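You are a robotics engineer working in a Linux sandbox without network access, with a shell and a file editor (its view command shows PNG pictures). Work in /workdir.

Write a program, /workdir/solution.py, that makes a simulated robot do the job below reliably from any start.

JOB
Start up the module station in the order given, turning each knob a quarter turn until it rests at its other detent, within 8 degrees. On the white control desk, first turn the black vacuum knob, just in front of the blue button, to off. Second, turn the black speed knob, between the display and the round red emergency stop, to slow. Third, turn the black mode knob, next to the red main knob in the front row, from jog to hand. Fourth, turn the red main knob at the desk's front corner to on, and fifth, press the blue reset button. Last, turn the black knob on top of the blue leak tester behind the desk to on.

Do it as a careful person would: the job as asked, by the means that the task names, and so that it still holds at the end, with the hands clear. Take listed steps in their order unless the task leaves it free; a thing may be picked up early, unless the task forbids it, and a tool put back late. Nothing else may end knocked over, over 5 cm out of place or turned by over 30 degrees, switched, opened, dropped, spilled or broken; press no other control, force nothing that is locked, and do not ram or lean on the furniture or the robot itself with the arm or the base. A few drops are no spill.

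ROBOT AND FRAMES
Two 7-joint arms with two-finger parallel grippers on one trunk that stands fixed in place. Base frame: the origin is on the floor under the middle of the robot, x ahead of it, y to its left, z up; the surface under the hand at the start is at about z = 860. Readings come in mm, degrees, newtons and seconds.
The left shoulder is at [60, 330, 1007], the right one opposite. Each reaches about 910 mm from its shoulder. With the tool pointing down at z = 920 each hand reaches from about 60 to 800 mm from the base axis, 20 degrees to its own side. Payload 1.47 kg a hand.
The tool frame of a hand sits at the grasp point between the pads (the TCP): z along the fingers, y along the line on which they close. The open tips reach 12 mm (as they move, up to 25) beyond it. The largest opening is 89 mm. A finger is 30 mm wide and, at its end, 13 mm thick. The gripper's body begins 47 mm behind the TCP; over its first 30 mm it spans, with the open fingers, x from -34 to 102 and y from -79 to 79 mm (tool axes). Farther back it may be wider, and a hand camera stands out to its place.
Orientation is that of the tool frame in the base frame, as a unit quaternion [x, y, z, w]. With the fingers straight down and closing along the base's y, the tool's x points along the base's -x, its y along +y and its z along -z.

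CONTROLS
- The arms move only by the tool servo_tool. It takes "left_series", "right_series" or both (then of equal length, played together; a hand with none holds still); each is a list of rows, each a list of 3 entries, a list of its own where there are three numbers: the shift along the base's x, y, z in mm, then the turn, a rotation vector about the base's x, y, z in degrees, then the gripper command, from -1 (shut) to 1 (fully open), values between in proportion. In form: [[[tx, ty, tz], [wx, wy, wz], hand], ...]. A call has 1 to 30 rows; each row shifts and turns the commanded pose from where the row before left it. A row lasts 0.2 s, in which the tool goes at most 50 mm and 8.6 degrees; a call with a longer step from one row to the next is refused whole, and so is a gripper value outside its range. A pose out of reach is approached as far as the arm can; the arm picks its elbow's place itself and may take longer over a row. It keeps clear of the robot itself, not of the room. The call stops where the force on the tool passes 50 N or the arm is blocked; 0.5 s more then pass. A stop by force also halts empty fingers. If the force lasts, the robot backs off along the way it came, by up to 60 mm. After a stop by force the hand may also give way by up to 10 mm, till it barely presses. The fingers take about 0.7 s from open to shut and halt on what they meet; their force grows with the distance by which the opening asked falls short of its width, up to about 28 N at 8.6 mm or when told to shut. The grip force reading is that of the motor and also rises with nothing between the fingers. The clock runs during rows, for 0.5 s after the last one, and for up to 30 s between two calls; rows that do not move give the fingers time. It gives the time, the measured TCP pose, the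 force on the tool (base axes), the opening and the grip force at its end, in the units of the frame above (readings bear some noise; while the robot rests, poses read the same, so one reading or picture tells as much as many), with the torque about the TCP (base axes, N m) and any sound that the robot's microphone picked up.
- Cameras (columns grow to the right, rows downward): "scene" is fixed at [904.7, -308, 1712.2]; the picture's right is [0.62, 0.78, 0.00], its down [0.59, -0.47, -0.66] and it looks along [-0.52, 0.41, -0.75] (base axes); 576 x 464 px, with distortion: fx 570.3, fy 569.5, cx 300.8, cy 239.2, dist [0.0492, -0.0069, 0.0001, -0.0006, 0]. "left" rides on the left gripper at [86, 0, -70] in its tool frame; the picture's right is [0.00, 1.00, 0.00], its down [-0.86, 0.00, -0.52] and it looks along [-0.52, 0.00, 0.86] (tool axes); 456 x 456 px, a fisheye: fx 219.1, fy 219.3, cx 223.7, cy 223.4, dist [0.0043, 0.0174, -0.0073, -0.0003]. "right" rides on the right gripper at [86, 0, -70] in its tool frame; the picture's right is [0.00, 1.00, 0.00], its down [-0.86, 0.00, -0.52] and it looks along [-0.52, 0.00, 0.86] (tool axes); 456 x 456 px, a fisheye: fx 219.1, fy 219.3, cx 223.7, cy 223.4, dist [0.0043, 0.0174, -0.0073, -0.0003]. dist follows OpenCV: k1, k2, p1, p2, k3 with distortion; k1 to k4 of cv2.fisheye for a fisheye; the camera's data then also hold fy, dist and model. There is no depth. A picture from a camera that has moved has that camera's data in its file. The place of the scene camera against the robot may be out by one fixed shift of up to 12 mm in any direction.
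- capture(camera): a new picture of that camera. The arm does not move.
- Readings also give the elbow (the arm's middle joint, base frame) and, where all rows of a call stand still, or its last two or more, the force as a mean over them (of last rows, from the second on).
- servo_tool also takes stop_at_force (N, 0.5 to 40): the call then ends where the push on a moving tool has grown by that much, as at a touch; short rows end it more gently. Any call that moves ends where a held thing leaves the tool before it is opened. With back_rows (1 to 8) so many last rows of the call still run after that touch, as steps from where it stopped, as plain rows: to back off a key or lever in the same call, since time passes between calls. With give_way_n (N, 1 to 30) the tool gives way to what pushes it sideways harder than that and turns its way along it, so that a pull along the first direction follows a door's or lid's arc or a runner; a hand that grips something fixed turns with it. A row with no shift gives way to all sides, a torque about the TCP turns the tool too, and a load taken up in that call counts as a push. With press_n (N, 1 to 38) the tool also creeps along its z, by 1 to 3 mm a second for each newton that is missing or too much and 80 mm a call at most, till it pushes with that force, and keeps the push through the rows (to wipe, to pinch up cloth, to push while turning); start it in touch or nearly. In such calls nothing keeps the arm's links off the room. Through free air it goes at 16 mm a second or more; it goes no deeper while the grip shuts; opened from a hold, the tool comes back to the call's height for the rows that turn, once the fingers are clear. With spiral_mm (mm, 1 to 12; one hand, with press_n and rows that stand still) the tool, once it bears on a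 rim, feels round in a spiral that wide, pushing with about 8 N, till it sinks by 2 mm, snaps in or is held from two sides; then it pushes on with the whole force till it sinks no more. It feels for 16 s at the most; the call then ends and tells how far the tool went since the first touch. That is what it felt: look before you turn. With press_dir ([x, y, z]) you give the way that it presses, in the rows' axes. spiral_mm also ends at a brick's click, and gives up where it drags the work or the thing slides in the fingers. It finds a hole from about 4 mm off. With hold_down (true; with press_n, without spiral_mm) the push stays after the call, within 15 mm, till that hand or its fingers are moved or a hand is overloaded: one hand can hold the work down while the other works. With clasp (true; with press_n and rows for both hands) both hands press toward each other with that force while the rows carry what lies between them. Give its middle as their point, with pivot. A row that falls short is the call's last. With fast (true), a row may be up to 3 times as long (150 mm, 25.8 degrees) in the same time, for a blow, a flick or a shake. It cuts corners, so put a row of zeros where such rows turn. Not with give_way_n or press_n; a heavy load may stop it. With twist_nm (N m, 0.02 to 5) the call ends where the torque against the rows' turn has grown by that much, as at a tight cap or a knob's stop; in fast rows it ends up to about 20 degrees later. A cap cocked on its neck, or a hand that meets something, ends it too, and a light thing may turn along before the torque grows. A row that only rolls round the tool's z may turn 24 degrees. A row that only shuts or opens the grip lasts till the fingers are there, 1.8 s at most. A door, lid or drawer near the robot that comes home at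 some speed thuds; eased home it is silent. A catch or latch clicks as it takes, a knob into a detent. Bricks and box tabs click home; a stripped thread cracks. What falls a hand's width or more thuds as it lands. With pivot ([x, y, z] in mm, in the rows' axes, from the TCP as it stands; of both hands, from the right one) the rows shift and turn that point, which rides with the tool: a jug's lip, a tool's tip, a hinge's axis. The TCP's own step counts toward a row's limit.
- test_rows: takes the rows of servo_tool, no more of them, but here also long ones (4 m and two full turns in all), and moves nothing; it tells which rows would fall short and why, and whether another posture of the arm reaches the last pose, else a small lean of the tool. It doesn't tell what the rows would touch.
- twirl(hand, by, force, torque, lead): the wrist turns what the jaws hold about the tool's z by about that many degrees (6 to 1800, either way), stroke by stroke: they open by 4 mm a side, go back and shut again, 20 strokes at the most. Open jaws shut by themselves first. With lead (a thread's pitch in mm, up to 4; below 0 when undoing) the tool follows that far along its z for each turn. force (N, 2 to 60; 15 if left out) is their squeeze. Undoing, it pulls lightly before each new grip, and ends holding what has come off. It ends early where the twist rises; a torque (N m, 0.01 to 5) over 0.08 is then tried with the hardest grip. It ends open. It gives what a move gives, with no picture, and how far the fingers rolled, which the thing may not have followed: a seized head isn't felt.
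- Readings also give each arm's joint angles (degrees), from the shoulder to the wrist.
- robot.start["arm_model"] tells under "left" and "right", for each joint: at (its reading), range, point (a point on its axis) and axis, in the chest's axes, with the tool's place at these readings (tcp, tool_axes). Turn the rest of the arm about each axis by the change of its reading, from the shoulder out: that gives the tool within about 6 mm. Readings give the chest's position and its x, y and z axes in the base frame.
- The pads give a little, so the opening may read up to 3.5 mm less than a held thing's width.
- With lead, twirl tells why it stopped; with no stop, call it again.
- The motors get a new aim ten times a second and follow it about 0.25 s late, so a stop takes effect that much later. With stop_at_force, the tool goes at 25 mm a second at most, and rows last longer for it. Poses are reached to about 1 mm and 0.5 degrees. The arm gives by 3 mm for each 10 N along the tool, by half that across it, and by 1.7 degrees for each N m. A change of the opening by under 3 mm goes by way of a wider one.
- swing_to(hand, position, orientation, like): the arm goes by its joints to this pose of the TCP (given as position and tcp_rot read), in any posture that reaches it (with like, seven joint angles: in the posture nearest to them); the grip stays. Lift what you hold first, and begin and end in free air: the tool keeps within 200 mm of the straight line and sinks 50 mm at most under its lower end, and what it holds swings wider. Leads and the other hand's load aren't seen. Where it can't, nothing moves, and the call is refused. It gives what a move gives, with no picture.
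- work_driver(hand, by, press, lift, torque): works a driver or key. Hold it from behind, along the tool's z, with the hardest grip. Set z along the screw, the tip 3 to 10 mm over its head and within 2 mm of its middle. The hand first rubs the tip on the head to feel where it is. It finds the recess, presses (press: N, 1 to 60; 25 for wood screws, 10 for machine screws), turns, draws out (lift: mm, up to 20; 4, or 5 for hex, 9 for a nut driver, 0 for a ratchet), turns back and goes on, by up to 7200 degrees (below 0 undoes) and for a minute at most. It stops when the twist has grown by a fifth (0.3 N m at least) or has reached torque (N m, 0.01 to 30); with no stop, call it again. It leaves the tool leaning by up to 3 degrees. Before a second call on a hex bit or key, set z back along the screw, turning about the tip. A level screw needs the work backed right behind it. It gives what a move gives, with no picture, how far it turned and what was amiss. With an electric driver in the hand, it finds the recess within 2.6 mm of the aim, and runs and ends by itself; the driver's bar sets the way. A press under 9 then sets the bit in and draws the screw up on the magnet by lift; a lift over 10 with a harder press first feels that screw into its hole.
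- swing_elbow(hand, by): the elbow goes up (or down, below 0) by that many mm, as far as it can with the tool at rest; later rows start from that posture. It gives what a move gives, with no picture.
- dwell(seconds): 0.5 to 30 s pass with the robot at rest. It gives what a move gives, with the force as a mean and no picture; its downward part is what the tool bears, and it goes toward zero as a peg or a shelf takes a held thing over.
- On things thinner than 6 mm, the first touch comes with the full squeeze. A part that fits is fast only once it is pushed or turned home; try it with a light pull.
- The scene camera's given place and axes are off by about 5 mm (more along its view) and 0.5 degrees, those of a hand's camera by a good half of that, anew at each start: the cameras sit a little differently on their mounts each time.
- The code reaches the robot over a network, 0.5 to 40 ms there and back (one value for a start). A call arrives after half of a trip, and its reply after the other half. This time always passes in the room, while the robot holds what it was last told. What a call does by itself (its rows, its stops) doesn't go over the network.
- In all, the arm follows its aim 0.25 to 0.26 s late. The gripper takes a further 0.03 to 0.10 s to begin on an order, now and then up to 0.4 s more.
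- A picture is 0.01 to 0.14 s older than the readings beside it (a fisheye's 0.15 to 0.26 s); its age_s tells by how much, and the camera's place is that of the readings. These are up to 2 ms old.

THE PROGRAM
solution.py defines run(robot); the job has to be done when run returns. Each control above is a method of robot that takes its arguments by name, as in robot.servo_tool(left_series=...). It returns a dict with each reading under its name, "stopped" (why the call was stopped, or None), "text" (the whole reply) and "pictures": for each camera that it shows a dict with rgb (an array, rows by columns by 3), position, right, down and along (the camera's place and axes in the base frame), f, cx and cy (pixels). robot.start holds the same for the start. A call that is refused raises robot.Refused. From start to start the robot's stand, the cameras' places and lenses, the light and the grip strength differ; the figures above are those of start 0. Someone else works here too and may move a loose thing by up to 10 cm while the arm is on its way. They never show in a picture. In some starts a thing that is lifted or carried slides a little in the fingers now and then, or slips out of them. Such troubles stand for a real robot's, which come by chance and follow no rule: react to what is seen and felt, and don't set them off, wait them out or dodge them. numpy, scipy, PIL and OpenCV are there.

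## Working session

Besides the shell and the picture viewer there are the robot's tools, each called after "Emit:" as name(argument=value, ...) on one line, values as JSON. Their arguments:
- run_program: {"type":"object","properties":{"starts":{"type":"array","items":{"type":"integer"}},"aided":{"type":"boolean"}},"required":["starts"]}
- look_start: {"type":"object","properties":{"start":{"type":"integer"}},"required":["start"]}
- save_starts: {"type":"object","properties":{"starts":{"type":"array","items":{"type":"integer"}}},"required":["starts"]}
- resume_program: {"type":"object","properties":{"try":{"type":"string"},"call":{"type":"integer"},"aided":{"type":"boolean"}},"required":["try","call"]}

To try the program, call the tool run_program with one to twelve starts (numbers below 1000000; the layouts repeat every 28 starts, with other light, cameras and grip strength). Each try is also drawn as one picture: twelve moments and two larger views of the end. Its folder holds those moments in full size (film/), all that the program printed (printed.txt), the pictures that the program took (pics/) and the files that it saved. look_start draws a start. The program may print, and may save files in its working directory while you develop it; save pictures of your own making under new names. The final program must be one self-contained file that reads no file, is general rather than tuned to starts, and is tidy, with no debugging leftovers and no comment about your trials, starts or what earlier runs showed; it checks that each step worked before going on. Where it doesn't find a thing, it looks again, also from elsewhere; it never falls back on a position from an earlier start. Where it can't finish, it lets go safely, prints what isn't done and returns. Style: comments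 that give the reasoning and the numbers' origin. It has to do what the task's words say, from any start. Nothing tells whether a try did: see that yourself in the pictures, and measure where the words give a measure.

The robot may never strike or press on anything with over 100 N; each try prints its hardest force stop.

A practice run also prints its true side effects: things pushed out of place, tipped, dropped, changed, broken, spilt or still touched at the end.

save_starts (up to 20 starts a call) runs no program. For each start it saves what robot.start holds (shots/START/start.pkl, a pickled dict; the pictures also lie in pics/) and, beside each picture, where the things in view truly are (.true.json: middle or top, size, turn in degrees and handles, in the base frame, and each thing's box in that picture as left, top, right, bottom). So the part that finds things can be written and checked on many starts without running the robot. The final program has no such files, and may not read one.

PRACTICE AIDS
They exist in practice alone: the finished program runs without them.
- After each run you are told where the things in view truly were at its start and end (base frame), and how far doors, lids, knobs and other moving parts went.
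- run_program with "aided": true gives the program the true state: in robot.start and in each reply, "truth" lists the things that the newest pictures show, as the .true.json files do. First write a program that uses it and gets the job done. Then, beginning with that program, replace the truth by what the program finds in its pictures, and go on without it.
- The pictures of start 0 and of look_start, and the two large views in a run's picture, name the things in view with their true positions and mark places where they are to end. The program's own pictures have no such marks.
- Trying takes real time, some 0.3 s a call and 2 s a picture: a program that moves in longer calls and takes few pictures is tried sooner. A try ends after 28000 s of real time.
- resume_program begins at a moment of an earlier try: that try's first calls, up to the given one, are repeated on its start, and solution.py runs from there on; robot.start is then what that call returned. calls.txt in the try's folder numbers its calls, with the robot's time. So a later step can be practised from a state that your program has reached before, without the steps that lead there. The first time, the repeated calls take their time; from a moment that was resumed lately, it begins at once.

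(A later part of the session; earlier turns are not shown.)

Emit:
run_program(starts=[2,56,106,27,15,10], aided=true)

```text
start 2: the program ran to its end; ended at 118 s after 87 calls; force stops 0; side effects: none; picture: runs/006_start2/film.png
truly, at the start (base frame, mm): vacuum switch middle [465.0, 96.0, 927.0], turned to 90.0 degrees (shut 0.0, open 90.0); speed switch middle [600.0, 44.0, 927.0], turned to 90.0 degrees (shut 0.0, open 90.0); mode switch middle [465.0, 31.0, 927.0], turned to 0.0 degrees (shut 0.0, open 90.0); main switch middle [465.0, -34.0, 927.0], turned to 0.0 degrees (shut 0.0, open 90.0); reset button middle [547.0, 100.0, 923.0], slid to -0.0 (shut 0.0, open 4.0); leak tester switch middle [780.0, 60.0, 1022.0], turned to 0.0 degrees (shut 0.0, open 90.0); battery pack middle [682.0, -160.0, 1124.0], turned -90.0 degrees; knurled nut middle [510.0, -225.0, 901.0], turned -90.0 degrees; emergency stop button middle [588.0, -29.0, 944.0], slid to 0.0 (shut 0.0, open 8.0); cordless nutrunner middle [680.0, -160.0, 986.0], turned -90.0 degrees; swing across button middle [465.0, 155.0, 923.0], slid to -0.0 (shut 0.0, open 4.0); lower button middle [465.0, 210.0, 923.0], slid to -0.0 (shut 0.0, open 4.0); jog right button middle [498.0, 264.0, 923.0], slid to -0.0 (shut 0.0, open 4.0); swing square button middle [535.0, 155.0, 923.0], slid to -0.0 (shut 0.0, open 4.0); jog front button middle [465.0, 317.0, 923.0], slid to -0.0 (shut 0.0, open 4.0); raise button middle [535.0, 210.0, 923.0], slid to -0.0 (shut 0.0, open 4.0)
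truly, at the end (base frame, mm): vacuum switch middle [465.0, 96.0, 927.0], turned to -0.0 degrees (shut 0.0, open 90.0); speed switch middle [600.0, 44.0, 927.0], turned to -0.0 degrees (shut 0.0, open 90.0); mode switch middle [465.0, 31.0, 927.0], turned to 90.0 degrees (shut 0.0, open 90.0); main switch middle [465.0, -34.0, 927.0], turned to 90.0 degrees (shut 0.0, open 90.0); reset button middle [547.0, 100.0, 923.0], slid to -0.0 (shut 0.0, open 4.0); leak tester switch middle [780.0, 60.0, 1022.0], turned to 89.5 degrees (shut 0.0, open 90.0); vent button middle [770.0, 140.0, 1018.0], slid to -0.0 (shut 0.0, open 4.0); leak test start button middle [770.0, 200.0, 1018.0], slid to -0.0 (shut 0.0, open 4.0); battery pack middle [682.0, -160.0, 1124.0], turned -90.0 degrees; teal pack release button middle [680.0, -183.0, 1125.0], turned to -0.0 degrees (shut 0.0, open 8.0); emergency stop button middle [588.0, -29.0, 944.0], slid to 0.0 (shut 0.0, open 8.0); cordless nutrunner middle [680.0, -160.0, 986.0], turned -90.0 degrees; swing square button middle [535.0, 155.0, 923.0], slid to -0.0 (shut 0.0, open 4.0); raise button middle [535.0, 210.0, 923.0], slid to -0.0 (shut 0.0, open 4.0); steel blanking cap middle [765.0, -60.0, 878.0], turned -90.0 degrees; swing across button middle [465.0, 155.0, 923.0], slid to -0.0 (shut 0.0, open 4.0)
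truly, parts that move: vacuum switch turns from 0 (shut) to 90 (open) degrees: 90 at the start, -0 to 90 on the way, -0 at the end; speed switch turns from 0 (shut) to 90 (open) degrees: 90 at the start, -0 to 90 on the way, -0 at the end; mode switch turns from 0 (shut) to 90 (open) degrees: 0 at the start, 0 to 90 on the way, 90 at the end; main switch turns from 0 (shut) to 90 (open) degrees: 0 at the start, 0 to 90 on the way, 90 at the end; reset button slides from 0 (shut) to 4 (open) mm: -0 at the start, -0 to 3.6 on the way, -0 at the end; leak tester switch turns from 0 (shut) to 90 (open) degrees: 0 at the start, 0 to 89.5 on the way, 89.5 at the end; emergency stop button slides from 0 (shut) to 8 (open) mm: 0 at the start, 0 to 0 on the way, 0 at the end; swing across button slides from 0 (shut) to 4 (open) mm: -0 at the start, -0 to -0 on the way, -0 at the end
4 83.9   
T1 t 85.8 err [-0.5  0.9 -0.8] [ 0.2 -0.1 -0.1] F [-0.3, 0.4, 0.0] T [0.0, 0.0, 0.02] op 88.9 0.1 q4 38.8   
T2 t 89.0 err [0.4 1.2 0.3] [-0.3  0.2 -0.2] F [-0.5, 0.1, 0.0] T [-0.04, -0.05, 0.01] op 88.9 0.0 q4 86.7   
T3 t 91.4 err [ 0.7  0.5 -1.8] [-0.1  0.   0. ] F [-0.5, 0.5, -0.1] T [0.01, -0.02, -0.01] op 88.9 0.1 q4 66.9   
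T4 t 93.8 err [-0.3  1.5 -0.1] [ 0.   0.4 -0.1] F [0.1, -0.6, 0.0] T [0.0, 0.04, -0.02] op 88.9 0.0 q4 66.1   
T5 t 95.0 err [-1.5  1.5  0.7] [ 0.   0.2 -0.1] F [-0.3, -0.2, -0.3] T [-0.03, 0.04, -0.03] op 33.8 0.1 q4 65.6   
down t 96.8 err [0.1 1.1 0.6] [-0.1  0.3 -0.1] F [-0.5, 0.5, -1.8] T [-0.01, 0.0, -0.04] op 33.8 0.1 q4 62.9   
   settle leak 0 [0.1 1.1 0.6]
fix t 97.7 err [0.  1.9 1.3] [ 0.   0.2 -0.1] F [0.0, -0.6, 0.3] T [0.04, -0.01, 0.03] op 34.4 0.1 q4 63.1   
   settle leak 1 [-0.1  0.8  0.6]
fix t 98.6 err [-0.8  1.9  0.8] [ 0.   0.2 -0.1] F [0.0, -0.1, -0.1] T [-0.04, 0.02, 0.0] op 34.2 0.3 q4 63.4   
   settle leak 2 [-0.8  0.  -0.5]
fix t 99.6 err [-0.7  1.3  0.3] [ 0.   0.2 -0.1] F [-0.3, -1.2, -0.7] T [0.0, -0.01, 0.01] op 34.2 0.0 q4 62.9   
grip t 101.5 err [-0.1  1.4  0.9] [-0.1  0.1  0. ] F [4.4, -0.7, -1.0] T [0.0, 0.05, 0.0] op 12.8 16.8 q4 62.8   
psi75 t 102.6 err [ 0.7  1.2 -0. ] [-0.2  0.4  0. ] F [2.5, 0.0, 0.8] T [-0.13, 0.06, 0.07] op 12.8 16.7 q4 62.4   
psi60 t 103.7 err [0.4 1.3 0.9] [-0.2  0.4  0.1] F [2.2, 2.0, 0.2] T [0.01, 0.01, 0.04] op 12.4 16.3 q4 62.3   
psi45 t 104.9 err [-0.4  1.7  2.5] [-0.1 -0.1  0.3] F [1.1, 1.5, 2.3] T [-0.02, 0.03, 0.04] op 12.0 15.3 q4 62.9   
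psi30 t 106.5 err [-0.5  1.7  4.4] [ 0.   0.2 -0. ] F [-0.8, 3.2, 5.1] T [0.02, 0.13, 0.06] op 11.4 15.6 q4 62.3   
psi15 t 107.6 err [-0.5  1.4  6.2] [-0.  -0.1 -0. ] F [0.4, 1.0, 4.5] T [-0.05, 0.02, 0.04] op 10.9 14.3 q4 62.3   
psi0 t 109.0 err [-0.6  1.2  7. ] [ 0.2 -0.1 -0.1] F [-2.4, 2.6, 6.4] T [0.08, 0.09, 0.0] op 10.2 11.9 q4 61.9   
psi-3 t 109.8 err [-0.7  1.3  7. ] [ 0.2 -0.1  0.1] F [0.5, 1.1, 5.9] T [-0.04, 0.06, 0.07] op 10.2 11.8 q4 62.3  ['heard: click'] ['heard']
 t 111.7 err [-0.7  1.3  7.1] [ 0.2 -0.1  0.1] F [0.1, 0.8, -0.6] T [0.03, 0.0, 0.0] op 30.1 0.1 q4 62.3   
 t 112.8 err [ 0.1  0.3 -0. ] [0.2 0.1 0.1] F [0.1, -0.9, -0.2] T [0.02, 0.02, 0.0] op 30.1 0.1 q4 65.5   
 t 115.9 err [-0.7  0.5  0.7] [-0.   0.4 -0.2] F [-1.1, 0.5, 0.2] T [0.01, 0.01, -0.02] op 88.5 0.0 q4 65.3   
 t 117.8 err [-0.5  1.  -1.4] [-0.   0.3 -0.2] F [-0.3, 0.2, -0.8] T [-0.02, 0.01, 0.01] op 88.5 0.1 q4 65.7

start 56: the program ran to its end; ended at 112 s after 81 calls; force stops 0; side effects: none; picture: runs/006_start56/film.png
truly, at the start (base frame, mm): vacuum switch middle [465.0, 46.0, 927.0], turned to 90.0 degrees (shut 0.0, open 90.0); speed switch middle [600.0, -6.0, 927.0], turned to 90.0 degrees (shut 0.0, open 90.0); mode switch middle [465.0, -19.0, 927.0], turned to 0.0 degrees (shut 0.0, open 90.0); main switch middle [465.0, -84.0, 927.0], turned to 0.0 degrees (shut 0.0, open 90.0); reset button middle [547.0, 50.0, 923.0], slid to -0.0 (shut 0.0, open 4.0); leak tester switch middle [780.0, 10.0, 1022.0], turned to 0.0 degrees (shut 0.0, open 90.0); lower button middle [465.0, 160.0, 923.0], slid to -0.0 (shut 0.0, open 4.0); swing across button middle [465.0, 105.0, 923.0], slid to -0.0 (shut 0.0, open 4.0); jog front button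 middle [465.0, 267.0, 923.0], slid to -0.0 (shut 0.0, open 4.0); jog right button middle [498.0, 214.0, 923.0], slid to -0.0 (shut 0.0, open 4.0); raise button middle [535.0, 160.0, 923.0], slid to -0.0 (shut 0.0, open 4.0); swing square button middle [535.0, 105.0, 923.0], slid to -0.0 (shut 0.0, open 4.0); jog left button middle [498.0, 320.0, 923.0], slid to -0.0 (shut 0.0, open 4.0); jog back button middle [535.0, 267.0, 923.0], slid to -0.0 (shut 0.0, open 4.0); battery pack middle [682.0, -210.0, 1124.0], turned -90.0 degrees; terminal cover middle [570.0, 457.0, 989.0], turned -90.0 degrees
truly, at the end (base frame, mm): vacuum switch middle [465.0, 46.0, 927.0], turned to 0.0 degrees (shut 0.0, open 90.0); speed switch middle [600.0, -6.0, 927.0], turned to -0.0 degrees (shut 0.0, open 90.0); mode switch middle [465.0, -19.0, 927.0], turned to 90.0 degrees (shut 0.0, open 90.0); main switch middle [465.0, -84.0, 927.0], turned to 90.0 degrees (shut 0.0, open 90.0); reset button middle [547.0, 50.0, 923.0], slid to -0.0 (shut 0.0, open 4.0); leak tester switch middle [780.0, 10.0, 1022.0], turned to 88.5 degrees (shut 0.0, open 90.0); vent button middle [770.0, 90.0, 1018.0], slid to -0.0 (shut 0.0, open 4.0); leak test start button middle [770.0, 150.0, 1018.0], slid to -0.0 (shut 0.0, open 4.0); battery pack middle [682.0, -210.0, 1124.0], turned -90.0 degrees; teal pack release button middle [680.0, -233.0, 1125.0], turned to -0.0 degrees (shut 0.0, open 8.0); emergency stop button middle [588.0, -79.0, 944.0], slid to 0.0 (shut 0.0, open 8.0); cordless nutrunner middle [680.0, -210.0, 986.0], turned -90.0 degrees; swing square button middle [535.0, 105.0, 923.0], slid to -0.0 (shut 0.0, open 4.0); raise button middle [535.0, 160.0, 923.0], slid to -0.0 (shut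 0.0, open 4.0); steel blanking cap middle [765.0, -110.0, 878.0], turned -90.0 degrees; test hose coupler middle [710.0, 270.0, 904.0], turned -90.0 degrees
truly, parts that move: vacuum switch turns from 0 (shut) to 90 (open) degrees: 90 at the start, -0 to 90 on the way, 0 at the end; speed switch turns from 0 (shut) to 90 (open) degrees: 90 at the start, -0 to 90 on the way, -0 at the end; mode switch turns from 0 (shut) to 90 (open) degrees: 0 at the start, 0 to 90 on the way, 90 at the end; main switch turns from 0 (shut) to 90 (open) degrees: 0 at the start, 0 to 90 on the way, 90 at the end; reset button slides from 0 (shut) to 4 (open) mm: -0 at the start, -0 to 3.5 on the way, -0 at the end; leak tester switch turns from 0 (shut) to 90 (open) degrees: 0 at the start, 0 to 88.5 on the way, 88.5 at the end; lower button slides from 0 (shut) to 4 (open) mm: -0 at the start, -0 to -0 on the way, -0 at the end; swing across button slides from 0 (shut) to 4 (open) mm: -0 at the start, -0 to -0 on the way, -0 at the end
-2.3] [-8.2  4.2 12.1] F [-1.5, 0.2, 1.5] T [0.05, -0.06, 0.01] op 34.5 0.1 q4 64.9 stopped in row 1 (left hand): the force on the tool changed by as much as was asked; the commanded pose now lies on the row's line, as far along as the tool got ["stopped in row 1 (left hand): the force on the tool changed by as much as was asked; the commanded pose now lies on the row's line, as far along as the tool got"] ['stopped in row 1 (left hand)']
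   settle leak 0 [-22.7  10.1  -2.3]
fix t 92.5 err [-0.7  3.6  1.5] [0.5 0.1 0.2] F [-8.0, 6.6, 4.1] T [0.14, 0.07, -0.02] op 36.1 3.5 q4 51.0   
   settle leak 1 [-0.7  3.6  1.5]
fix t 94.0 err [-0.5  6.3  3.4] [0.6 0.1 0.3] F [-8.7, 9.6, 6.4] T [0.32, 0.02, 0.05] op 36.7 6.7 q4 50.3   
   settle leak 2 [0.2 2.7 1.8]
fix t 94.9 err [-0.1  9.   5.2] [0.6 0.1 0.3] F [-11.9, 11.8, 8.1] T [0.29, 0.08, 0.03] op 37.3 7.2 q4 50.1   
grip t 97.0 err [-3.7  3.2 11.4] [ 0.7 -0.4  0.1] F [-1.8, 1.3, 1.2] T [0.04, 0.03, 0.02] op 6.4 0.1 q4 50.7 stopped in row 4 (left hand): the held thing left the tool; the commanded pose is now the measured one ['stopped in row 4 (left hand): the held thing left the tool; the commanded pose is now the measured one'] ['stopped in row 4 (left hand)']
psi75 t 98.7 err [-2.2  1.   8.2] [ 0.1 -0.3 -0.1] F [-12.9, 4.4, 8.8] T [0.09, 0.2, 0.09] op 8.0 3.7 q4 51.0   
psi60 t 99.8 err [-2.5  1.6  7.3] [-0.4  0.3 -0. ] F [-15.1, 6.2, 9.0] T [-0.19, 0.27, 0.08] op 9.0 6.5 q4 50.8   
psi45 t 100.9 err [-2.8  2.1  7.7] [-0.3  0.2 -0.1] F [-11.8, 6.0, 9.2] T [0.03, 0.34, 0.09] op 10.3 10.4 q4 51.0   
psi30 t 102.0 err [-2.9  2.5  7.5] [-0.2  0.6  0.3] F [-13.2, 6.1, 8.4] T [-0.06, 0.42, 0.06] op 11.2 12.5 q4 50.4   
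psi15 t 103.1 err [-2.5  3.4  7.1] [0.  0.6 0.4] F [-15.8, 7.6, 9.3] T [0.05, 0.44, 0.08] op 11.2 13.2 q4 50.3   
psi0 t 104.5 err [-2.3  4.8  6.4] [0.3 0.3 0.1] F [-13.2, 8.4, 8.9] T [0.15, 0.37, 0.1] op 11.2 12.7 q4 50.9   
psi-3 t 105.2 err [-2.1  5.   6.3] [0.3 0.3 0.1] F [-14.2, 7.4, 8.4] T [0.22, 0.36, 0.04] op 10.8 12.2 q4 51.0  ['heard: click'] ['heard']
 t 107.0 err [-1.5  4.6  6. ] [0.2 0.4 0.1] F [-0.1, -0.6, -0.1] T [-0.01, -0.02, -0.01] op 29.4 0.2 q4 51.1   
 t 108.1 err [ 0.8 -0.1 -0. ] [-0.1  0.  -0.3] F [-0.6, 1.3, 1.0] T [0.01, 0.0, -0.01] op 29.4 0.1 q4 56.1   
 t 111.1 err [ 0.9 -0.1 -0.1] [ 0.   0.2 -0.1] F [-0.5, 0.2, 0.8] T [-0.01, 0.0, -0.03] op 88.7 0.1 q4 55.4   
 t 112.3 err [ 3.3 -1.  -4.1] [ 0.1  0.2 -0.2] F [0.8, 0.0, -0.5] T [-0.01, -0.01, 0.01] op 88.7 0.0 q4 55.9

start 106: the program ran to its end; ended at 119 s after 87 calls; force stops 0; side effects: none; picture: runs/006_start106/film.png
truly, at the start (base frame, mm): vacuum switch middle [465.0, 96.0, 927.0], turned to 90.0 degrees (shut 0.0, open 90.0); speed switch middle [600.0, 44.0, 927.0], turned to 90.0 degrees (shut 0.0, open 90.0); mode switch middle [465.0, 31.0, 927.0], turned to 0.0 degrees (shut 0.0, open 90.0); main switch middle [465.0, -34.0, 927.0], turned to 0.0 degrees (shut 0.0, open 90.0); reset button middle [547.0, 100.0, 923.0], slid to -0.0 (shut 0.0, open 4.0); leak tester switch middle [780.0, 60.0, 1022.0], turned to 0.0 degrees (shut 0.0, open 90.0); swing across button middle [465.0, 155.0, 923.0], slid to -0.0 (shut 0.0, open 4.0); lower button middle [465.0, 210.0, 923.0], slid to -0.0 (shut 0.0, open 4.0); jog right button middle [498.0, 264.0, 923.0], slid to -0.0 (shut 0.0, open 4.0); swing square button middle [535.0, 155.0, 923.0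], slid to -0.0 (shut 0.0, open 4.0); raise button middle [535.0, 210.0, 923.0], slid to -0.0 (shut 0.0, open 4.0); jog front button middle [465.0, 317.0, 923.0], slid to -0.0 (shut 0.0, open 4.0); jog back button middle [535.0, 317.0, 923.0], slid to -0.0 (shut 0.0, open 4.0); jog left button middle [498.0, 370.0, 923.0], slid to -0.0 (shut 0.0, open 4.0); emergency stop button middle [588.0, -29.0, 944.0], slid to 0.0 (shut 0.0, open 8.0); battery pack middle [682.0, -160.0, 1124.0], turned -90.0 degrees
truly, at the end (base frame, mm): vacuum switch middle [465.0, 96.0, 927.0], turned to -0.0 degrees (shut 0.0, open 90.0); speed switch middle [600.0, 44.0, 927.0], turned to -0.0 degrees (shut 0.0, open 90.0); mode switch middle [465.0, 31.0, 927.0], turned to 90.0 degrees (shut 0.0, open 90.0); main switch middle [465.0, -34.0, 927.0], turned to 90.0 degrees (shut 0.0, open 90.0); reset button middle [547.0, 100.0, 923.0], slid to -0.0 (shut 0.0, open 4.0); leak tester switch middle [780.0, 60.0, 1022.0], turned to 90.0 degrees (shut 0.0, open 90.0); vent button middle [770.0, 140.0, 1018.0], slid to -0.0 (shut 0.0, open 4.0); leak test start button middle [770.0, 200.0, 1018.0], slid to -0.0 (shut 0.0, open 4.0); battery pack middle [682.0, -160.0, 1124.0], turned -90.0 degrees; teal pack release button middle [680.0, -183.0, 1125.0], turned to -0.0 degrees (shut 0.0, open 8.0); emergency stop button middle [588.0, -29.0, 944.0], slid to 0.0 (shut 0.0, open 8.0); cordless nutrunner middle [680.0, -160.0, 986.0], turned -90.0 degrees; swing square button middle [535.0, 155.0, 923.0], slid to -0.0 (shut 0.0, open 4.0); raise button middle [535.0, 210.0, 923.0], slid to -0.0 (shut 0.0, open 4.0); steel blanking cap middle [765.0, -60.0, 878.0], turned -90.0 degrees;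 swing across button middle [465.0, 155.0, 923.0], slid to -0.0 (shut 0.0, open 4.0)
truly, parts that move: vacuum switch turns from 0 (shut) to 90 (open) degrees: 90 at the start, -0 to 90 on the way, -0 at the end; speed switch turns from 0 (shut) to 90 (open) degrees: 90 at the start, -0 to 90 on the way, -0 at the end; mode switch turns from 0 (shut) to 90 (open) degrees: 0 at the start, 0 to 90 on the way, 90 at the end; main switch turns from 0 (shut) to 90 (open) degrees: 0 at the start, 0 to 90 on the way, 90 at the end; reset button slides from 0 (shut) to 4 (open) mm: -0 at the start, -0 to 3.5 on the way, -0 at the end; leak tester switch turns from 0 (shut) to 90 (open) degrees: 0 at the start, 0 to 90 on the way, 90 at the end; swing across button slides from 0 (shut) to 4 (open) mm: -0 at the start, -0 to -0 on the way, -0 at the end; lower button slides from 0 (shut) to 4 (open) mm: -0 at the start, -0 to -0 on the way, -0 at the end
86.6 err [-3.   0.2 -1.6] [ 0.3 -0.2 -0.3] F [-0.4, -0.4, -0.3] T [0.0, 0.01, 0.01] op 88.9 0.1 q4 41.1   
T2 t 89.8 err [-0.3 -0.3 -1.6] [ 0.   0.  -0.2] F [0.5, -0.4, -0.5] T [0.0, 0.0, -0.03] op 88.9 0.2 q4 87.2   
T3 t 92.2 err [-0.6  1.1 -1.5] [ 0.1  0.2 -0.4] F [-0.4, -0.6, 0.1] T [0.01, 0.04, 0.03] op 88.9 0.1 q4 64.8   
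T4 t 94.7 err [-1.1  0.4 -0.8] [ 0.2  0.3 -0.3] F [0.1, 1.1, -0.5] T [0.01, 0.0, -0.01] op 88.9 0.0 q4 64.7   
T5 t 96.2 err [-0.5  1.3  0.1] [ 0.1  0.  -0.3] F [0.5, 0.2, 0.2] T [0.01, -0.01, 0.0] op 33.7 0.1 q4 63.6   
down t 98.1 err [0.1 0.8 0.9] [-0.   0.1 -0.3] F [-0.2, 0.7, -0.9] T [-0.02, -0.02, 0.03] op 33.7 0.1 q4 61.2   
   settle leak 0 [0.1 0.8 0.9]
fix t 99.0 err [-0.7  1.1  0.2] [ 0.1  0.  -0.3] F [1.0, 0.5, 0.0] T [0.01, 0.01, 0.0] op 33.7 0.1 q4 61.8   
   settle leak 1 [-0.8  0.3 -0.8]
fix t 99.9 err [-0.2  0.8 -0.8] [ 0.1  0.  -0.3] F [0.6, -0.3, 0.2] T [0.02, -0.02, -0.01] op 33.7 0.0 q4 61.2   
   settle leak 2 [ 0.5 -0.3 -1. ]
fix t 100.9 err [0.  0.4 0.1] [-0.   0.1 -0.3] F [-0.2, -0.2, 0.3] T [-0.01, 0.0, 0.0] op 33.7 0.1 q4 61.0   
grip t 102.6 err [ 0.3 -0.3  0.7] [-0.  -0.1 -0.4] F [5.8, -3.5, 0.7] T [-0.01, 0.06, 0.02] op 12.2 21.6 q4 61.2   
psi75 t 103.8 err [ 0.8 -0.5 -0.6] [-0.1 -0.  -0.3] F [6.3, -1.1, 1.3] T [-0.17, 0.01, 0.06] op 12.2 21.5 q4 61.0   
psi60 t 104.9 err [ 0.2 -0.2  0.6] [ 0.1  0.1 -0.1] F [4.6, -1.7, 2.1] T [-0.1, -0.02, -0.01] op 11.8 20.9 q4 60.9   
psi45 t 106.5 err [-0.5  0.2  2.4] [ 0.2 -0.3  0. ] F [2.3, 0.6, 3.9] T [-0.06, -0.02, -0.01] op 11.3 15.1 q4 61.6   
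psi30 t 107.7 err [-1.   0.8  4.2] [-0.  -0.2 -0.4] F [-0.4, 0.1, 4.1] T [-0.06, 0.04, 0.03] op 10.8 13.8 q4 61.7   
psi15 t 109.3 err [-1.2  0.6  5.7] [-0.1 -0.8 -0.3] F [1.3, -0.7, 5.0] T [0.0, -0.02, 0.0] op 10.3 15.2 q4 62.7   
psi0 t 110.6 err [-1.1  1.1  6.4] [ 0.  -0.5 -0.2] F [-3.7, 2.2, 9.7] T [0.04, 0.16, 0.02] op 10.1 13.7 q4 62.1  ['heard: click'] ['heard']
psi-3 t 111.4 err [-1.1  0.7  6.4] [ 0.1 -0.4 -0.2] F [-2.1, 0.9, 6.9] T [0.02, 0.12, 0.06] op 10.1 13.9 q4 62.0   
 t 113.1 err [-1.1  0.7  6.4] [ 0.1 -0.4 -0.2] F [0.4, -0.8, -0.2] T [0.03, 0.04, 0.03] op 29.7 0.1 q4 62.1   
 t 114.3 err [-0.5 -0.2 -1.3] [ 0.1  0.  -0.1] F [-0.6, -0.1, 0.3] T [-0.04, -0.01, -0.01] op 29.7 0.0 q4 65.5   
 t 117.3 err [-1.2  0.  -2.1] [ 0.3 -0.1 -0.2] F [0.4, 0.2, 0.3] T [0.02, -0.01, -0.01] op 88.8 0.2 q4 65.0   
 t 118.7 err [-2.   0.7 -0.7] [ 0.3 -0.1 -0.2] F [-0.4, 0.4, 0.6] T [0.03, 0.02, 0.02] op 88.8 0.1 q4 65.4

start 27: the program ran to its end; ended at 111 s after 78 calls; force stops 0; side effects: none; picture: runs/006_start27/film.png
truly, at the start (base frame, mm): vacuum switch middle [465.0, 96.0, 927.0], turned to 90.0 degrees (shut 0.0, open 90.0); speed switch middle [600.0, 44.0, 927.0], turned to 90.0 degrees (shut 0.0, open 90.0); mode switch middle [465.0, 31.0, 927.0], turned to 0.0 degrees (shut 0.0, open 90.0); main switch middle [465.0, -34.0, 927.0], turned to 0.0 degrees (shut 0.0, open 90.0); reset button middle [547.0, 100.0, 923.0], slid to -0.0 (shut 0.0, open 4.0); leak tester switch middle [780.0, 60.0, 1022.0], turned to 0.0 degrees (shut 0.0, open 90.0); battery pack middle [682.0, -160.0, 1124.0], turned -90.0 degrees; teal pack release button middle [680.0, -183.0, 1125.0], turned to -0.0 degrees (shut 0.0, open 8.0); emergency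 stop button middle [588.0, -29.0, 944.0], slid to 0.0 (shut 0.0, open 8.0); knurled nut middle [510.0, -225.0, 901.0], turned -90.0 degrees; cordless nutrunner middle [680.0, -160.0, 986.0], turned -90.0 degrees; swing across button middle [465.0, 155.0, 923.0], slid to -0.0 (shut 0.0, open 4.0); swing square button middle [535.0, 155.0, 923.0], slid to -0.0 (shut 0.0, open 4.0); lower button middle [465.0, 210.0, 923.0], slid to -0.0 (shut 0.0, open 4.0); jog front button middle [465.0, 317.0, 923.0], slid to -0.0 (shut 0.0, open 4.0); jog right button middle [498.0, 264.0, 923.0], slid to -0.0 (shut 0.0, open 4.0)
truly, at the end (base frame, mm): vacuum switch middle [465.0, 96.0, 927.0], turned to 0.1 degrees (shut 0.0, open 90.0); speed switch middle [600.0, 44.0, 927.0], turned to -0.0 degrees (shut 0.0, open 90.0); mode switch middle [465.0, 31.0, 927.0], turned to 90.0 degrees (shut 0.0, open 90.0); main switch middle [465.0, -34.0, 927.0], turned to 90.0 degrees (shut 0.0, open 90.0); reset button middle [547.0, 100.0, 923.0], slid to -0.0 (shut 0.0, open 4.0); leak tester switch middle [780.0, 60.0, 1022.0], turned to 90.0 degrees (shut 0.0, open 90.0); vent button middle [770.0, 140.0, 1018.0], slid to -0.0 (shut 0.0, open 4.0); leak test start button middle [770.0, 200.0, 1018.0], slid to -0.0 (shut 0.0, open 4.0); battery pack middle [682.0, -160.0, 1124.0], turned -90.0 degrees; teal pack release button middle [680.0, -183.0, 1125.0], turned to -0.0 degrees (shut 0.0, open 8.0); emergency stop button middle [588.0, -29.0, 944.0], slid to 0.0 (shut 0.0, open 8.0); cordless nutrunner middle [680.0, -160.0, 986.0], turned -90.0 degrees; swing square button middle [535.0, 155.0, 923.0], slid to -0.0 (shut 0.0, open 4.0); raise button middle [535.0, 210.0, 923.0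], slid to -0.0 (shut 0.0, open 4.0); steel blanking cap middle [765.0, -60.0, 878.0], turned -90.0 degrees; swing across button middle [465.0, 155.0, 923.0], slid to -0.0 (shut 0.0, open 4.0)
truly, parts that move: vacuum switch turns from 0 (shut) to 90 (open) degrees: 90 at the start, -0 to 90 on the way, 0.1 at the end; speed switch turns from 0 (shut) to 90 (open) degrees: 90 at the start, -0 to 90 on the way, -0 at the end; mode switch turns from 0 (shut) to 90 (open) degrees: 0 at the start, 0 to 90 on the way, 90 at the end; main switch turns from 0 (shut) to 90 (open) degrees: 0 at the start, 0 to 90 on the way, 90 at the end; reset button slides from 0 (shut) to 4 (open) mm: -0 at the start, -0 to 3.6 on the way, -0 at the end; leak tester switch turns from 0 (shut) to 90 (open) degrees: 0 at the start, 0 to 90 on the way, 90 at the end; teal pack release button turns from 0 (shut) to 8 (open) degrees: -0 at the start, -0 to -0 on the way, -0 at the end; emergency stop button slides from 0 (shut) to 8 (open) mm: 0 at the start, 0 to 0 on the way, 0 at the end
3   
 t 76.4 err [-1.1  0.7 -0.8] [-0.2 -0.2  0.3] F [-0.2, -0.4, 0.2] T [-0.04, 0.0, -0.02] op 88.9 0.0 q4 84.0   
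T1 t 79.5 err [-1.   1.  -1.1] [-0.3 -0.1  0.2] F [0.1, 0.0, 0.1] T [-0.04, -0.01, 0.0] op 88.9 0.1 q4 40.1   
T2 t 82.8 err [-0.8  0.7 -0.6] [-0.2 -0.1  0.3] F [0.8, -0.3, 0.1] T [0.01, -0.01, 0.0] op 88.9 0.2 q4 87.6   
T3 t 85.2 err [-0.3 -0.2 -0.6] [-0.1  0.1  0.4] F [0.2, 0.8, -0.5] T [0.0, 0.02, -0.01] op 88.9 0.0 q4 65.2   
T4 t 87.7 err [-0.3 -0.   0.3] [-0.3 -0.   0.1] F [1.1, 1.1, -0.3] T [0.02, 0.01, 0.01] op 88.9 0.0 q4 65.6   
T5 t 88.9 err [-0.4 -0.6  1.3] [-0.2 -0.3  0.2] F [0.3, -0.4, 0.3] T [0.02, 0.03, -0.03] op 33.6 0.0 q4 64.5   
down t 90.7 err [-0.3  0.8 -0.7] [-0.2 -0.   0.3] F [-1.0, 0.4, -0.3] T [0.01, -0.01, 0.01] op 33.6 0.0 q4 62.7   
   settle leak 0 [-0.3  0.8 -0.7]
fix t 91.6 err [-1.   0.3  0.2] [-0.2 -0.1  0.2] F [0.2, -0.1, -0.2] T [-0.02, 0.0, 0.03] op 33.6 0.0 q4 62.5   
   settle leak 1 [-0.7 -0.5  0.8]
fix t 92.6 err [-0.5  0.5 -0.3] [-0.2 -0.1  0.2] F [-0.1, 0.7, 0.5] T [0.03, 0.02, 0.03] op 33.6 0.0 q4 62.3   
   settle leak 2 [ 0.5  0.2 -0.5]
grip t 94.3 err [-0.2  0.5 -0.1] [-0.2  0.3  0.3] F [1.5, -0.4, 0.8] T [0.01, 0.09, 0.0] op 12.9 19.8 q4 61.4   
psi75 t 95.5 err [ 0.5  0.2 -1. ] [-0.4  0.1  0.7] F [4.8, -0.5, -0.6] T [-0.16, 0.08, 0.03] op 12.9 19.9 q4 61.9   
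psi60 t 96.6 err [ 0.4  0.5 -0.1] [-0.3  0.1  0.4] F [3.7, -1.1, 0.0] T [-0.01, 0.02, 0.07] op 12.2 18.1 q4 61.9   
psi45 t 97.7 err [-0.2  0.6  1.6] [-0.2  0.2  0.2] F [1.1, 1.6, 1.9] T [0.0, 0.04, -0.01] op 11.6 17.8 q4 61.6   
psi30 t 99.0 err [-0.2  0.9  3.8] [-0.3 -0.1  0.3] F [2.2, 1.1, 5.1] T [0.05, -0.04, 0.06] op 11.6 15.9 q4 62.1   
psi15 t 100.1 err [-0.5  0.6  5.3] [-0.3 -0.2  0.7] F [0.5, 2.4, 6.1] T [0.0, 0.04, 0.02] op 10.6 14.5 q4 62.2   
psi0 t 101.4 err [-0.6  0.3  5.8] [-0.3 -0.2  0.3] F [0.1, 1.1, 6.8] T [0.04, 0.02, 0.0] op 10.3 13.1 q4 62.2  ['heard: click'] ['heard']
psi-3 t 102.2 err [-0.7  0.   5.9] [-0.5 -0.2  0.6] F [0.2, 0.9, 7.0] T [0.08, 0.05, 0.07] op 10.1 12.4 q4 62.4   
 t 104.3 err [-0.7  0.   6. ] [-0.4 -0.2  0.6] F [0.5, -0.4, -0.2] T [-0.03, -0.02, -0.01] op 29.8 0.0 q4 62.3   
 t 105.6 err [0.3 0.5 0.3] [-0.1  0.   0.3] F [-0.1, -0.4, -0.4] T [0.0, 0.01, -0.02] op 29.8 0.2 q4 65.5   
 t 108.7 err [-0.   0.4 -0. ] [-0.   0.2  0.4] F [0.5, 0.5, -0.2] T [-0.02, 0.01, 0.01] op 88.5 0.1 q4 64.6   
 t 110.7 err [-0.8  0.5 -0.2] [-0.2 -0.   0.3] F [-0.3, 0.1, 0.3] T [-0.04, 0.0, 0.01] op 88.5 0.1 q4 65.2

start 15: the program ran to its end; ended at 110 s after 79 calls; force stops 0; side effects: none; picture: runs/006_start15/film.png
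truly, at the start (base frame, mm): vacuum switch middle [465.0, 96.0, 927.0], turned to 90.0 degrees (shut 0.0, open 90.0); speed switch middle [600.0, 44.0, 927.0], turned to 90.0 degrees (shut 0.0, open 90.0); mode switch middle [465.0, 31.0, 927.0], turned to 0.0 degrees (shut 0.0, open 90.0); main switch middle [465.0, -34.0, 927.0], turned to 0.0 degrees (shut 0.0, open 90.0); reset button middle [547.0, 100.0, 923.0], slid to -0.0 (shut 0.0, open 4.0); leak tester switch middle [780.0, 60.0, 1022.0], turned to 0.0 degrees (shut 0.0, open 90.0); battery pack middle [682.0, -160.0, 1124.0], turned -90.0 degrees; knurled nut middle [510.0, -225.0, 901.0], turned -90.0 degrees; emergency stop button middle [588.0, -29.0, 944.0], slid to 0.0 (shut 0.0, open 8.0); cordless nutrunner middle [680.0, -160.0, 986.0], turned -90.0 degrees; swing across button middle [465.0, 155.0, 923.0], slid to -0.0 (shut 0.0, open 4.0); lower button middle [465.0, 210.0, 923.0], slid to -0.0 (shut 0.0, open 4.0); jog right button middle [498.0, 264.0, 923.0], slid to -0.0 (shut 0.0, open 4.0); swing square button middle [535.0, 155.0, 923.0], slid to -0.0 (shut 0.0, open 4.0); jog front button middle [465.0, 317.0, 923.0], slid to -0.0 (shut 0.0, open 4.0); raise button middle [535.0, 210.0, 923.0], slid to -0.0 (shut 0.0, open 4.0)
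truly, at the end (base frame, mm): vacuum switch middle [465.0, 96.0, 927.0], turned to -0.0 degrees (shut 0.0, open 90.0); speed switch middle [600.0, 44.0, 927.0], turned to -0.0 degrees (shut 0.0, open 90.0); mode switch middle [465.0, 31.0, 927.0], turned to 90.0 degrees (shut 0.0, open 90.0); main switch middle [465.0, -34.0, 927.0], turned to 90.0 degrees (shut 0.0, open 90.0); reset button middle [547.0, 100.0, 923.0], slid to -0.0 (shut 0.0, open 4.0); leak tester switch middle [780.0, 60.0, 1022.0], turned to 90.0 degrees (shut 0.0, open 90.0); vent button middle [770.0, 140.0, 1018.0], slid to -0.0 (shut 0.0, open 4.0); leak test start button middle [770.0, 200.0, 1018.0], slid to -0.0 (shut 0.0, open 4.0); battery pack middle [682.0, -160.0, 1124.0], turned -90.0 degrees; teal pack release button middle [680.0, -183.0, 1125.0], turned to -0.0 degrees (shut 0.0, open 8.0); emergency stop button middle [588.0, -29.0, 944.0], slid to 0.0 (shut 0.0, open 8.0); cordless nutrunner middle [680.0, -160.0, 986.0], turned -90.0 degrees; swing square button middle [535.0, 155.0, 923.0], slid to -0.0 (shut 0.0, open 4.0); raise button middle [535.0, 210.0, 923.0], slid to -0.0 (shut 0.0, open 4.0); steel blanking cap middle [765.0, -60.0, 878.0], turned -90.0 degrees; swing across button middle [465.0, 155.0, 923.0], slid to -0.0 (shut 0.0, open 4.0)
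truly, parts that move: vacuum switch turns from 0 (shut) to 90 (open) degrees: 90 at the start, -0 to 90 on the way, -0 at the end; speed switch turns from 0 (shut) to 90 (open) degrees: 90 at the start, -0 to 90 on the way, -0 at the end; mode switch turns from 0 (shut) to 90 (open) degrees: 0 at the start, 0 to 90 on the way, 90 at the end; main switch turns from 0 (shut) to 90 (open) degrees: 0 at the start, 0 to 90 on the way, 90 at the end; reset button slides from 0 (shut) to 4 (open) mm: -0 at the start, -0 to 3.5 on the way, -0 at the end; leak tester switch turns from 0 (shut) to 90 (open) degrees: 0 at the start, 0 to 90 on the way, 90 at the end; emergency stop button slides from 0 (shut) to 8 (open) mm: 0 at the start, 0 to 0 on the way, 0 at the end; swing across button slides from 0 (shut) to 4 (open) mm: -0 at the start, -0 to -0 on the way, -0 at the end
ped in row 10 (left hand)']
[546.4  99.7 947.3]
 t 76.4 err [ 0.9 -1.  -1.4] [0. 0. 0.] F [-0.4, 0.1, -0.1] T [-0.01, -0.02, -0.01] op 0.1 22.6 q4 96.9   
 t 77.8 err [ 1.  -1.  -1.7] [-0.2 -0.3 -0.2] F [-0.1, 0.3, 0.6] T [0.01, 0.0, 0.0] op 88.8 0.2 q4 83.6   
T1 t 80.9 err [-0.5  1.3 -0.7] [-0.2 -0.1 -0.1] F [-0.1, -0.2, -0.3] T [-0.01, 0.0, -0.01] op 88.8 0.1 q4 39.7   
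T2 t 84.1 err [-0.4  0.6  0.3] [ 0.3 -0.4 -0.1] F [0.1, -0.1, 1.3] T [0.0, 0.02, 0.01] op 88.8 0.1 q4 87.6   
T3 t 86.5 err [0.3 0.1 0.3] [ 0.2  0.2 -0. ] F [-0.8, -0.5, -0.2] T [0.0, 0.02, 0.01] op 88.8 0.0 q4 65.5   
T4 t 88.9 err [-0.   0.1  0.2] [-0.1 -0.2 -0. ] F [0.6, 0.3, 0.1] T [-0.02, 0.01, -0.02] op 88.8 0.1 q4 66.6   
T5 t 90.1 err [0.1 0.1 0.6] [ 0.  -0.1 -0.2] F [0.7, -0.4, 1.0] T [-0.02, 0.01, 0.02] op 34.1 0.0 q4 65.1   
down t 91.9 err [ 0.  -1.  -0.3] [ 0.   0.  -0.1] F [-0.3, 0.0, -0.3] T [0.01, -0.02, 0.03] op 34.1 0.0 q4 62.9   
   settle leak 0 [ 0.  -1.  -0.3]
fix t 92.8 err [ 0.5 -0.7  0.2] [ 0.  -0.1 -0.2] F [-0.8, 0.7, 0.0] T [0.0, 0.01, 0.01] op 34.1 0.1 q4 62.9   
   settle leak 1 [0.5 0.3 0.4]
grip t 94.4 err [ 0.7 -0.7  0.3] [-0.1  0.1 -0.1] F [0.7, 0.6, -0.1] T [-0.05, 0.11, 0.01] op 12.6 15.5 q4 62.4   
psi75 t 95.5 err [ 1.3 -0.9 -0.3] [-0.4 -0.1  0.1] F [6.5, -2.7, -0.4] T [-0.21, -0.06, 0.08] op 11.7 15.5 q4 62.9   
psi60 t 96.7 err [ 1.1 -0.6  1.6] [-0.2 -0.4  0. ] F [3.1, -1.9, 1.7] T [-0.03, 0.06, -0.01] op 11.4 13.2 q4 63.2   
psi45 t 97.8 err [ 0.7 -0.7  3.5] [-0.1 -0.2 -0. ] F [-0.5, -1.3, 3.7] T [-0.11, 0.03, 0.03] op 11.4 12.2 q4 62.7   
psi30 t 99.0 err [ 0.4 -0.1  5.1] [-0.5 -0.4 -0.3] F [1.0, -0.1, 4.5] T [-0.09, -0.1, 0.03] op 10.9 11.7 q4 63.3   
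psi15 t 100.1 err [ 0.1 -0.2  6.7] [-0.6 -0.6 -0.3] F [-0.9, -1.3, 6.4] T [-0.09, 0.01, 0.02] op 10.2 10.3 q4 63.7   
psi0 t 101.4 err [-0.3 -0.4  7.4] [-0.3 -0.7 -0.2] F [-0.6, 0.7, 6.2] T [0.01, 0.05, 0.04] op 9.8 8.9 q4 63.6  ['heard: click'] ['heard']
psi-3 t 102.1 err [-0.5 -1.   7.4] [-0.3 -0.5 -0.1] F [1.4, -1.6, 7.0] T [-0.02, 0.01, 0.05] op 10.1 9.0 q4 63.2   
 t 103.9 err [-0.5 -1.   7.4] [-0.3 -0.5 -0.1] F [-0.6, 0.0, 0.1] T [0.0, 0.02, 0.0] op 29.7 0.2 q4 63.2   
 t 105.0 err [-0.9  1.1  1.8] [-0.  -0.2 -0.4] F [0.1, 0.3, -0.7] T [0.01, 0.01, 0.0] op 29.7 0.1 q4 66.2   
 t 108.0 err [-0.  -0.7  1.7] [ 0.2 -0.2  0. ] F [-0.4, 0.3, 0.4] T [0.03, 0.0, 0.01] op 88.3 0.0 q4 65.7   
 t 110.0 err [ 0.6 -0.4 -0.4] [ 0.2 -0.2 -0. ] F [0.2, 0.0, 0.6] T [-0.03, -0.02, -0.01] op 88.3 0.1 q4 65.5

start 10: the program ran to its end; ended at 113 s after 82 calls; force stops 0; side effects: none; picture: runs/006_start10/film.png
truly, at the start (base frame, mm): vacuum switch middle [465.0, 146.0, 927.0], turned to 90.0 degrees (shut 0.0, open 90.0); speed switch middle [600.0, 94.0, 927.0], turned to 90.0 degrees (shut 0.0, open 90.0); mode switch middle [465.0, 81.0, 927.0], turned to 0.0 degrees (shut 0.0, open 90.0); main switch middle [465.0, 16.0, 927.0], turned to 0.0 degrees (shut 0.0, open 90.0); reset button middle [547.0, 150.0, 923.0], slid to -0.0 (shut 0.0, open 4.0); leak tester switch middle [780.0, 110.0, 1022.0], turned to 0.0 degrees (shut 0.0, open 90.0); battery pack middle [682.0, -110.0, 1124.0], turned -90.0 degrees; knurled nut middle [510.0, -175.0, 901.0], turned -90.0 degrees; lower button middle [465.0, 260.0, 923.0], slid to -0.0 (shut 0.0, open 4.0); swing across button middle [465.0, 205.0, 923.0], slid to -0.0 (shut 0.0, open 4.0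); emergency stop button middle [588.0, 21.0, 944.0], slid to 0.0 (shut 0.0, open 8.0); cordless nutrunner middle [680.0, -110.0, 986.0], turned -90.0 degrees; jog front button middle [465.0, 367.0, 923.0], slid to -0.0 (shut 0.0, open 4.0); jog right button middle [498.0, 314.0, 923.0], slid to -0.0 (shut 0.0, open 4.0); raise button middle [535.0, 260.0, 923.0], slid to -0.0 (shut 0.0, open 4.0); swing square button middle [535.0, 205.0, 923.0], slid to -0.0 (shut 0.0, open 4.0)
truly, at the end (base frame, mm): vacuum switch middle [465.0, 146.0, 927.0], turned to -0.0 degrees (shut 0.0, open 90.0); speed switch middle [600.0, 94.0, 927.0], turned to -0.0 degrees (shut 0.0, open 90.0); mode switch middle [465.0, 81.0, 927.0], turned to 90.0 degrees (shut 0.0, open 90.0); main switch middle [465.0, 16.0, 927.0], turned to 90.0 degrees (shut 0.0, open 90.0); reset button middle [547.0, 150.0, 923.0], slid to -0.0 (shut 0.0, open 4.0); leak tester switch middle [780.0, 110.0, 1022.0], turned to 90.0 degrees (shut 0.0, open 90.0); vent button middle [770.0, 190.0, 1018.0], slid to -0.0 (shut 0.0, open 4.0); leak test start button middle [770.0, 250.0, 1018.0], slid to -0.0 (shut 0.0, open 4.0); battery pack middle [682.0, -110.0, 1124.0], turned -90.0 degrees; emergency stop button middle [588.0, 21.0, 944.0], slid to 0.0 (shut 0.0, open 8.0); cordless nutrunner middle [680.0, -110.0, 986.0], turned -90.0 degrees; swing square button middle [535.0, 205.0, 923.0], slid to -0.0 (shut 0.0, open 4.0); raise button middle [535.0, 260.0, 923.0], slid to -0.0 (shut 0.0, open 4.0); steel blanking cap middle [765.0, -10.0, 878.0], turned -90.0 degrees; swing across button middle [465.0, 205.0, 923.0], slid to -0.0 (shut 0.0, open 4.0); test hose coupler middle [710.0, 370.0, 904.0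], turned -90.0 degrees
truly, parts that move: vacuum switch turns from 0 (shut) to 90 (open) degrees: 90 at the start, -0 to 90 on the way, -0 at the end; speed switch turns from 0 (shut) to 90 (open) degrees: 90 at the start, -0 to 90 on the way, -0 at the end; mode switch turns from 0 (shut) to 90 (open) degrees: 0 at the start, 0 to 90 on the way, 90 at the end; main switch turns from 0 (shut) to 90 (open) degrees: 0 at the start, 0 to 90 on the way, 90 at the end; reset button slides from 0 (shut) to 4 (open) mm: -0 at the start, -0 to 3.4 on the way, -0 at the end; leak tester switch turns from 0 (shut) to 90 (open) degrees: 0 at the start, 0 to 90 on the way, 90 at the end; lower button slides from 0 (shut) to 4 (open) mm: -0 at the start, -0 to -0 on the way, -0 at the end; swing across button slides from 0 (shut) to 4 (open) mm: -0 at the start, -0 to -0 on the way, -0 at the end
t"] ['heard', 'stopped in row 10 (left hand)']
[547.2 150.1 947.4]
 t 78.8 err [-0.3  0.2 -1.7] [0. 0. 0.] F [-0.7, -0.1, 0.2] T [-0.02, 0.01, 0.0] op 0.0 18.9 q4 101.9   
 t 80.0 err [ 0.4 -1.  -1.6] [ 0.3 -0.  -0.2] F [-0.4, 0.5, -0.2] T [0.04, -0.02, 0.0] op 88.7 0.1 q4 88.3   
T1 t 83.1 err [-1.6  0.2 -1.2] [ 0.2 -0.1  0. ] F [-0.4, -0.5, -0.7] T [0.02, 0.02, 0.03] op 88.7 0.0 q4 53.7   
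T2 t 86.2 err [-0.4 -0.5 -0.6] [-0.2 -0.1  0.4] F [0.4, -0.6, 0.3] T [-0.02, 0.0, 0.03] op 88.7 0.0 q4 91.9   
T3 t 88.6 err [-0.2 -0.3 -0.5] [-0.1  0.2  0. ] F [0.1, -1.1, 0.3] T [-0.01, 0.01, 0.02] op 88.7 0.0 q4 70.5   
T4 t 91.0 err [-0.2  0.3  0.4] [-0.2 -0.2  0.2] F [0.2, 0.1, -0.3] T [0.03, 0.01, -0.02] op 88.7 0.0 q4 71.4   
T5 t 92.5 err [-0.1 -0.5  0.2] [0.1 0.1 0.2] F [0.2, 0.2, 0.4] T [0.0, 0.02, -0.02] op 33.6 0.1 q4 69.8   
down t 94.3 err [ 0.5  0.7 -0.4] [0.  0.1 0.3] F [0.1, 0.2, 0.0] T [0.02, -0.04, 0.04] op 33.6 0.1 q4 68.1   
   settle leak 0 [ 0.5  0.7 -0.4]
fix t 95.2 err [ 0.5  0.8 -0.8] [0.  0.1 0.3] F [0.3, 0.3, -0.3] T [0.01, 0.0, 0.0] op 33.6 0.0 q4 68.3   
   settle leak 1 [ 0.1  0.  -0.5]
grip t 97.8 err [ 1.2  0.9 -0.4] [ 0.  -0.1  0.3] F [4.7, -1.3, 0.6] T [-0.03, 0.03, 0.01] op 12.9 22.7 q4 68.2   
psi75 t 99.1 err [ 1.8  0.6 -1.2] [-0.1 -0.1  0.4] F [9.7, -1.4, -0.5] T [0.02, -0.04, 0.05] op 12.5 22.5 q4 68.4   
psi60 t 100.2 err [1.3 0.9 0.7] [ 0.1 -0.2  0.6] F [7.7, -1.1, 0.6] T [-0.04, 0.03, 0.03] op 12.0 22.7 q4 68.7   
psi45 t 101.3 err [0.7 1.  2.5] [-0.1 -0.1  0.4] F [1.9, 0.7, 2.2] T [0.0, 0.06, 0.03] op 12.1 23.1 q4 68.4   
psi30 t 102.4 err [0.6 1.3 4.4] [-0.1 -0.4  0.5] F [-0.4, 1.6, 4.2] T [-0.03, 0.04, 0.03] op 11.0 13.3 q4 68.8   
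psi15 t 104.2 err [0.2 1.2 6. ] [-0.1 -0.7  0.4] F [2.3, 1.2, 6.2] T [-0.04, -0.05, 0.0] op 10.5 13.8 q4 69.4   
psi0 t 105.5 err [0.  1.1 6.5] [-0.1 -0.7  0.3] F [3.0, 0.1, 6.7] T [-0.01, -0.03, 0.03] op 10.0 12.1 q4 69.6  ['heard: click'] ['heard']
psi-3 t 106.3 err [0.2 0.4 6.2] [-0.2 -0.8  0.5] F [0.6, -1.3, 6.3] T [0.06, 0.05, 0.06] op 10.0 11.3 q4 70.3   
 t 108.0 err [0.1 0.4 6.2] [-0.1 -0.8  0.5] F [0.0, 0.8, 0.5] T [0.02, -0.01, -0.01] op 29.5 0.0 q4 70.2   
 t 109.1 err [-0.7 -0.4 -1. ] [ 0.1 -0.2 -0. ] F [0.1, 0.9, -0.4] T [0.01, 0.01, -0.04] op 29.5 0.1 q4 72.4   
 t 112.1 err [-0.5  0.3 -0.3] [ 0.1 -0.1  0.4] F [0.2, 0.7, -0.7] T [-0.04, 0.01, -0.02] op 88.7 0.0 q4 71.8   
 t 113.3 err [-1.5 -1.1 -3.3] [ 0.  -0.1  0.3] F [0.5, -0.3, -1.3] T [0.03, -0.01, 0.04] op 88.7 0.1 q4 72.1
```

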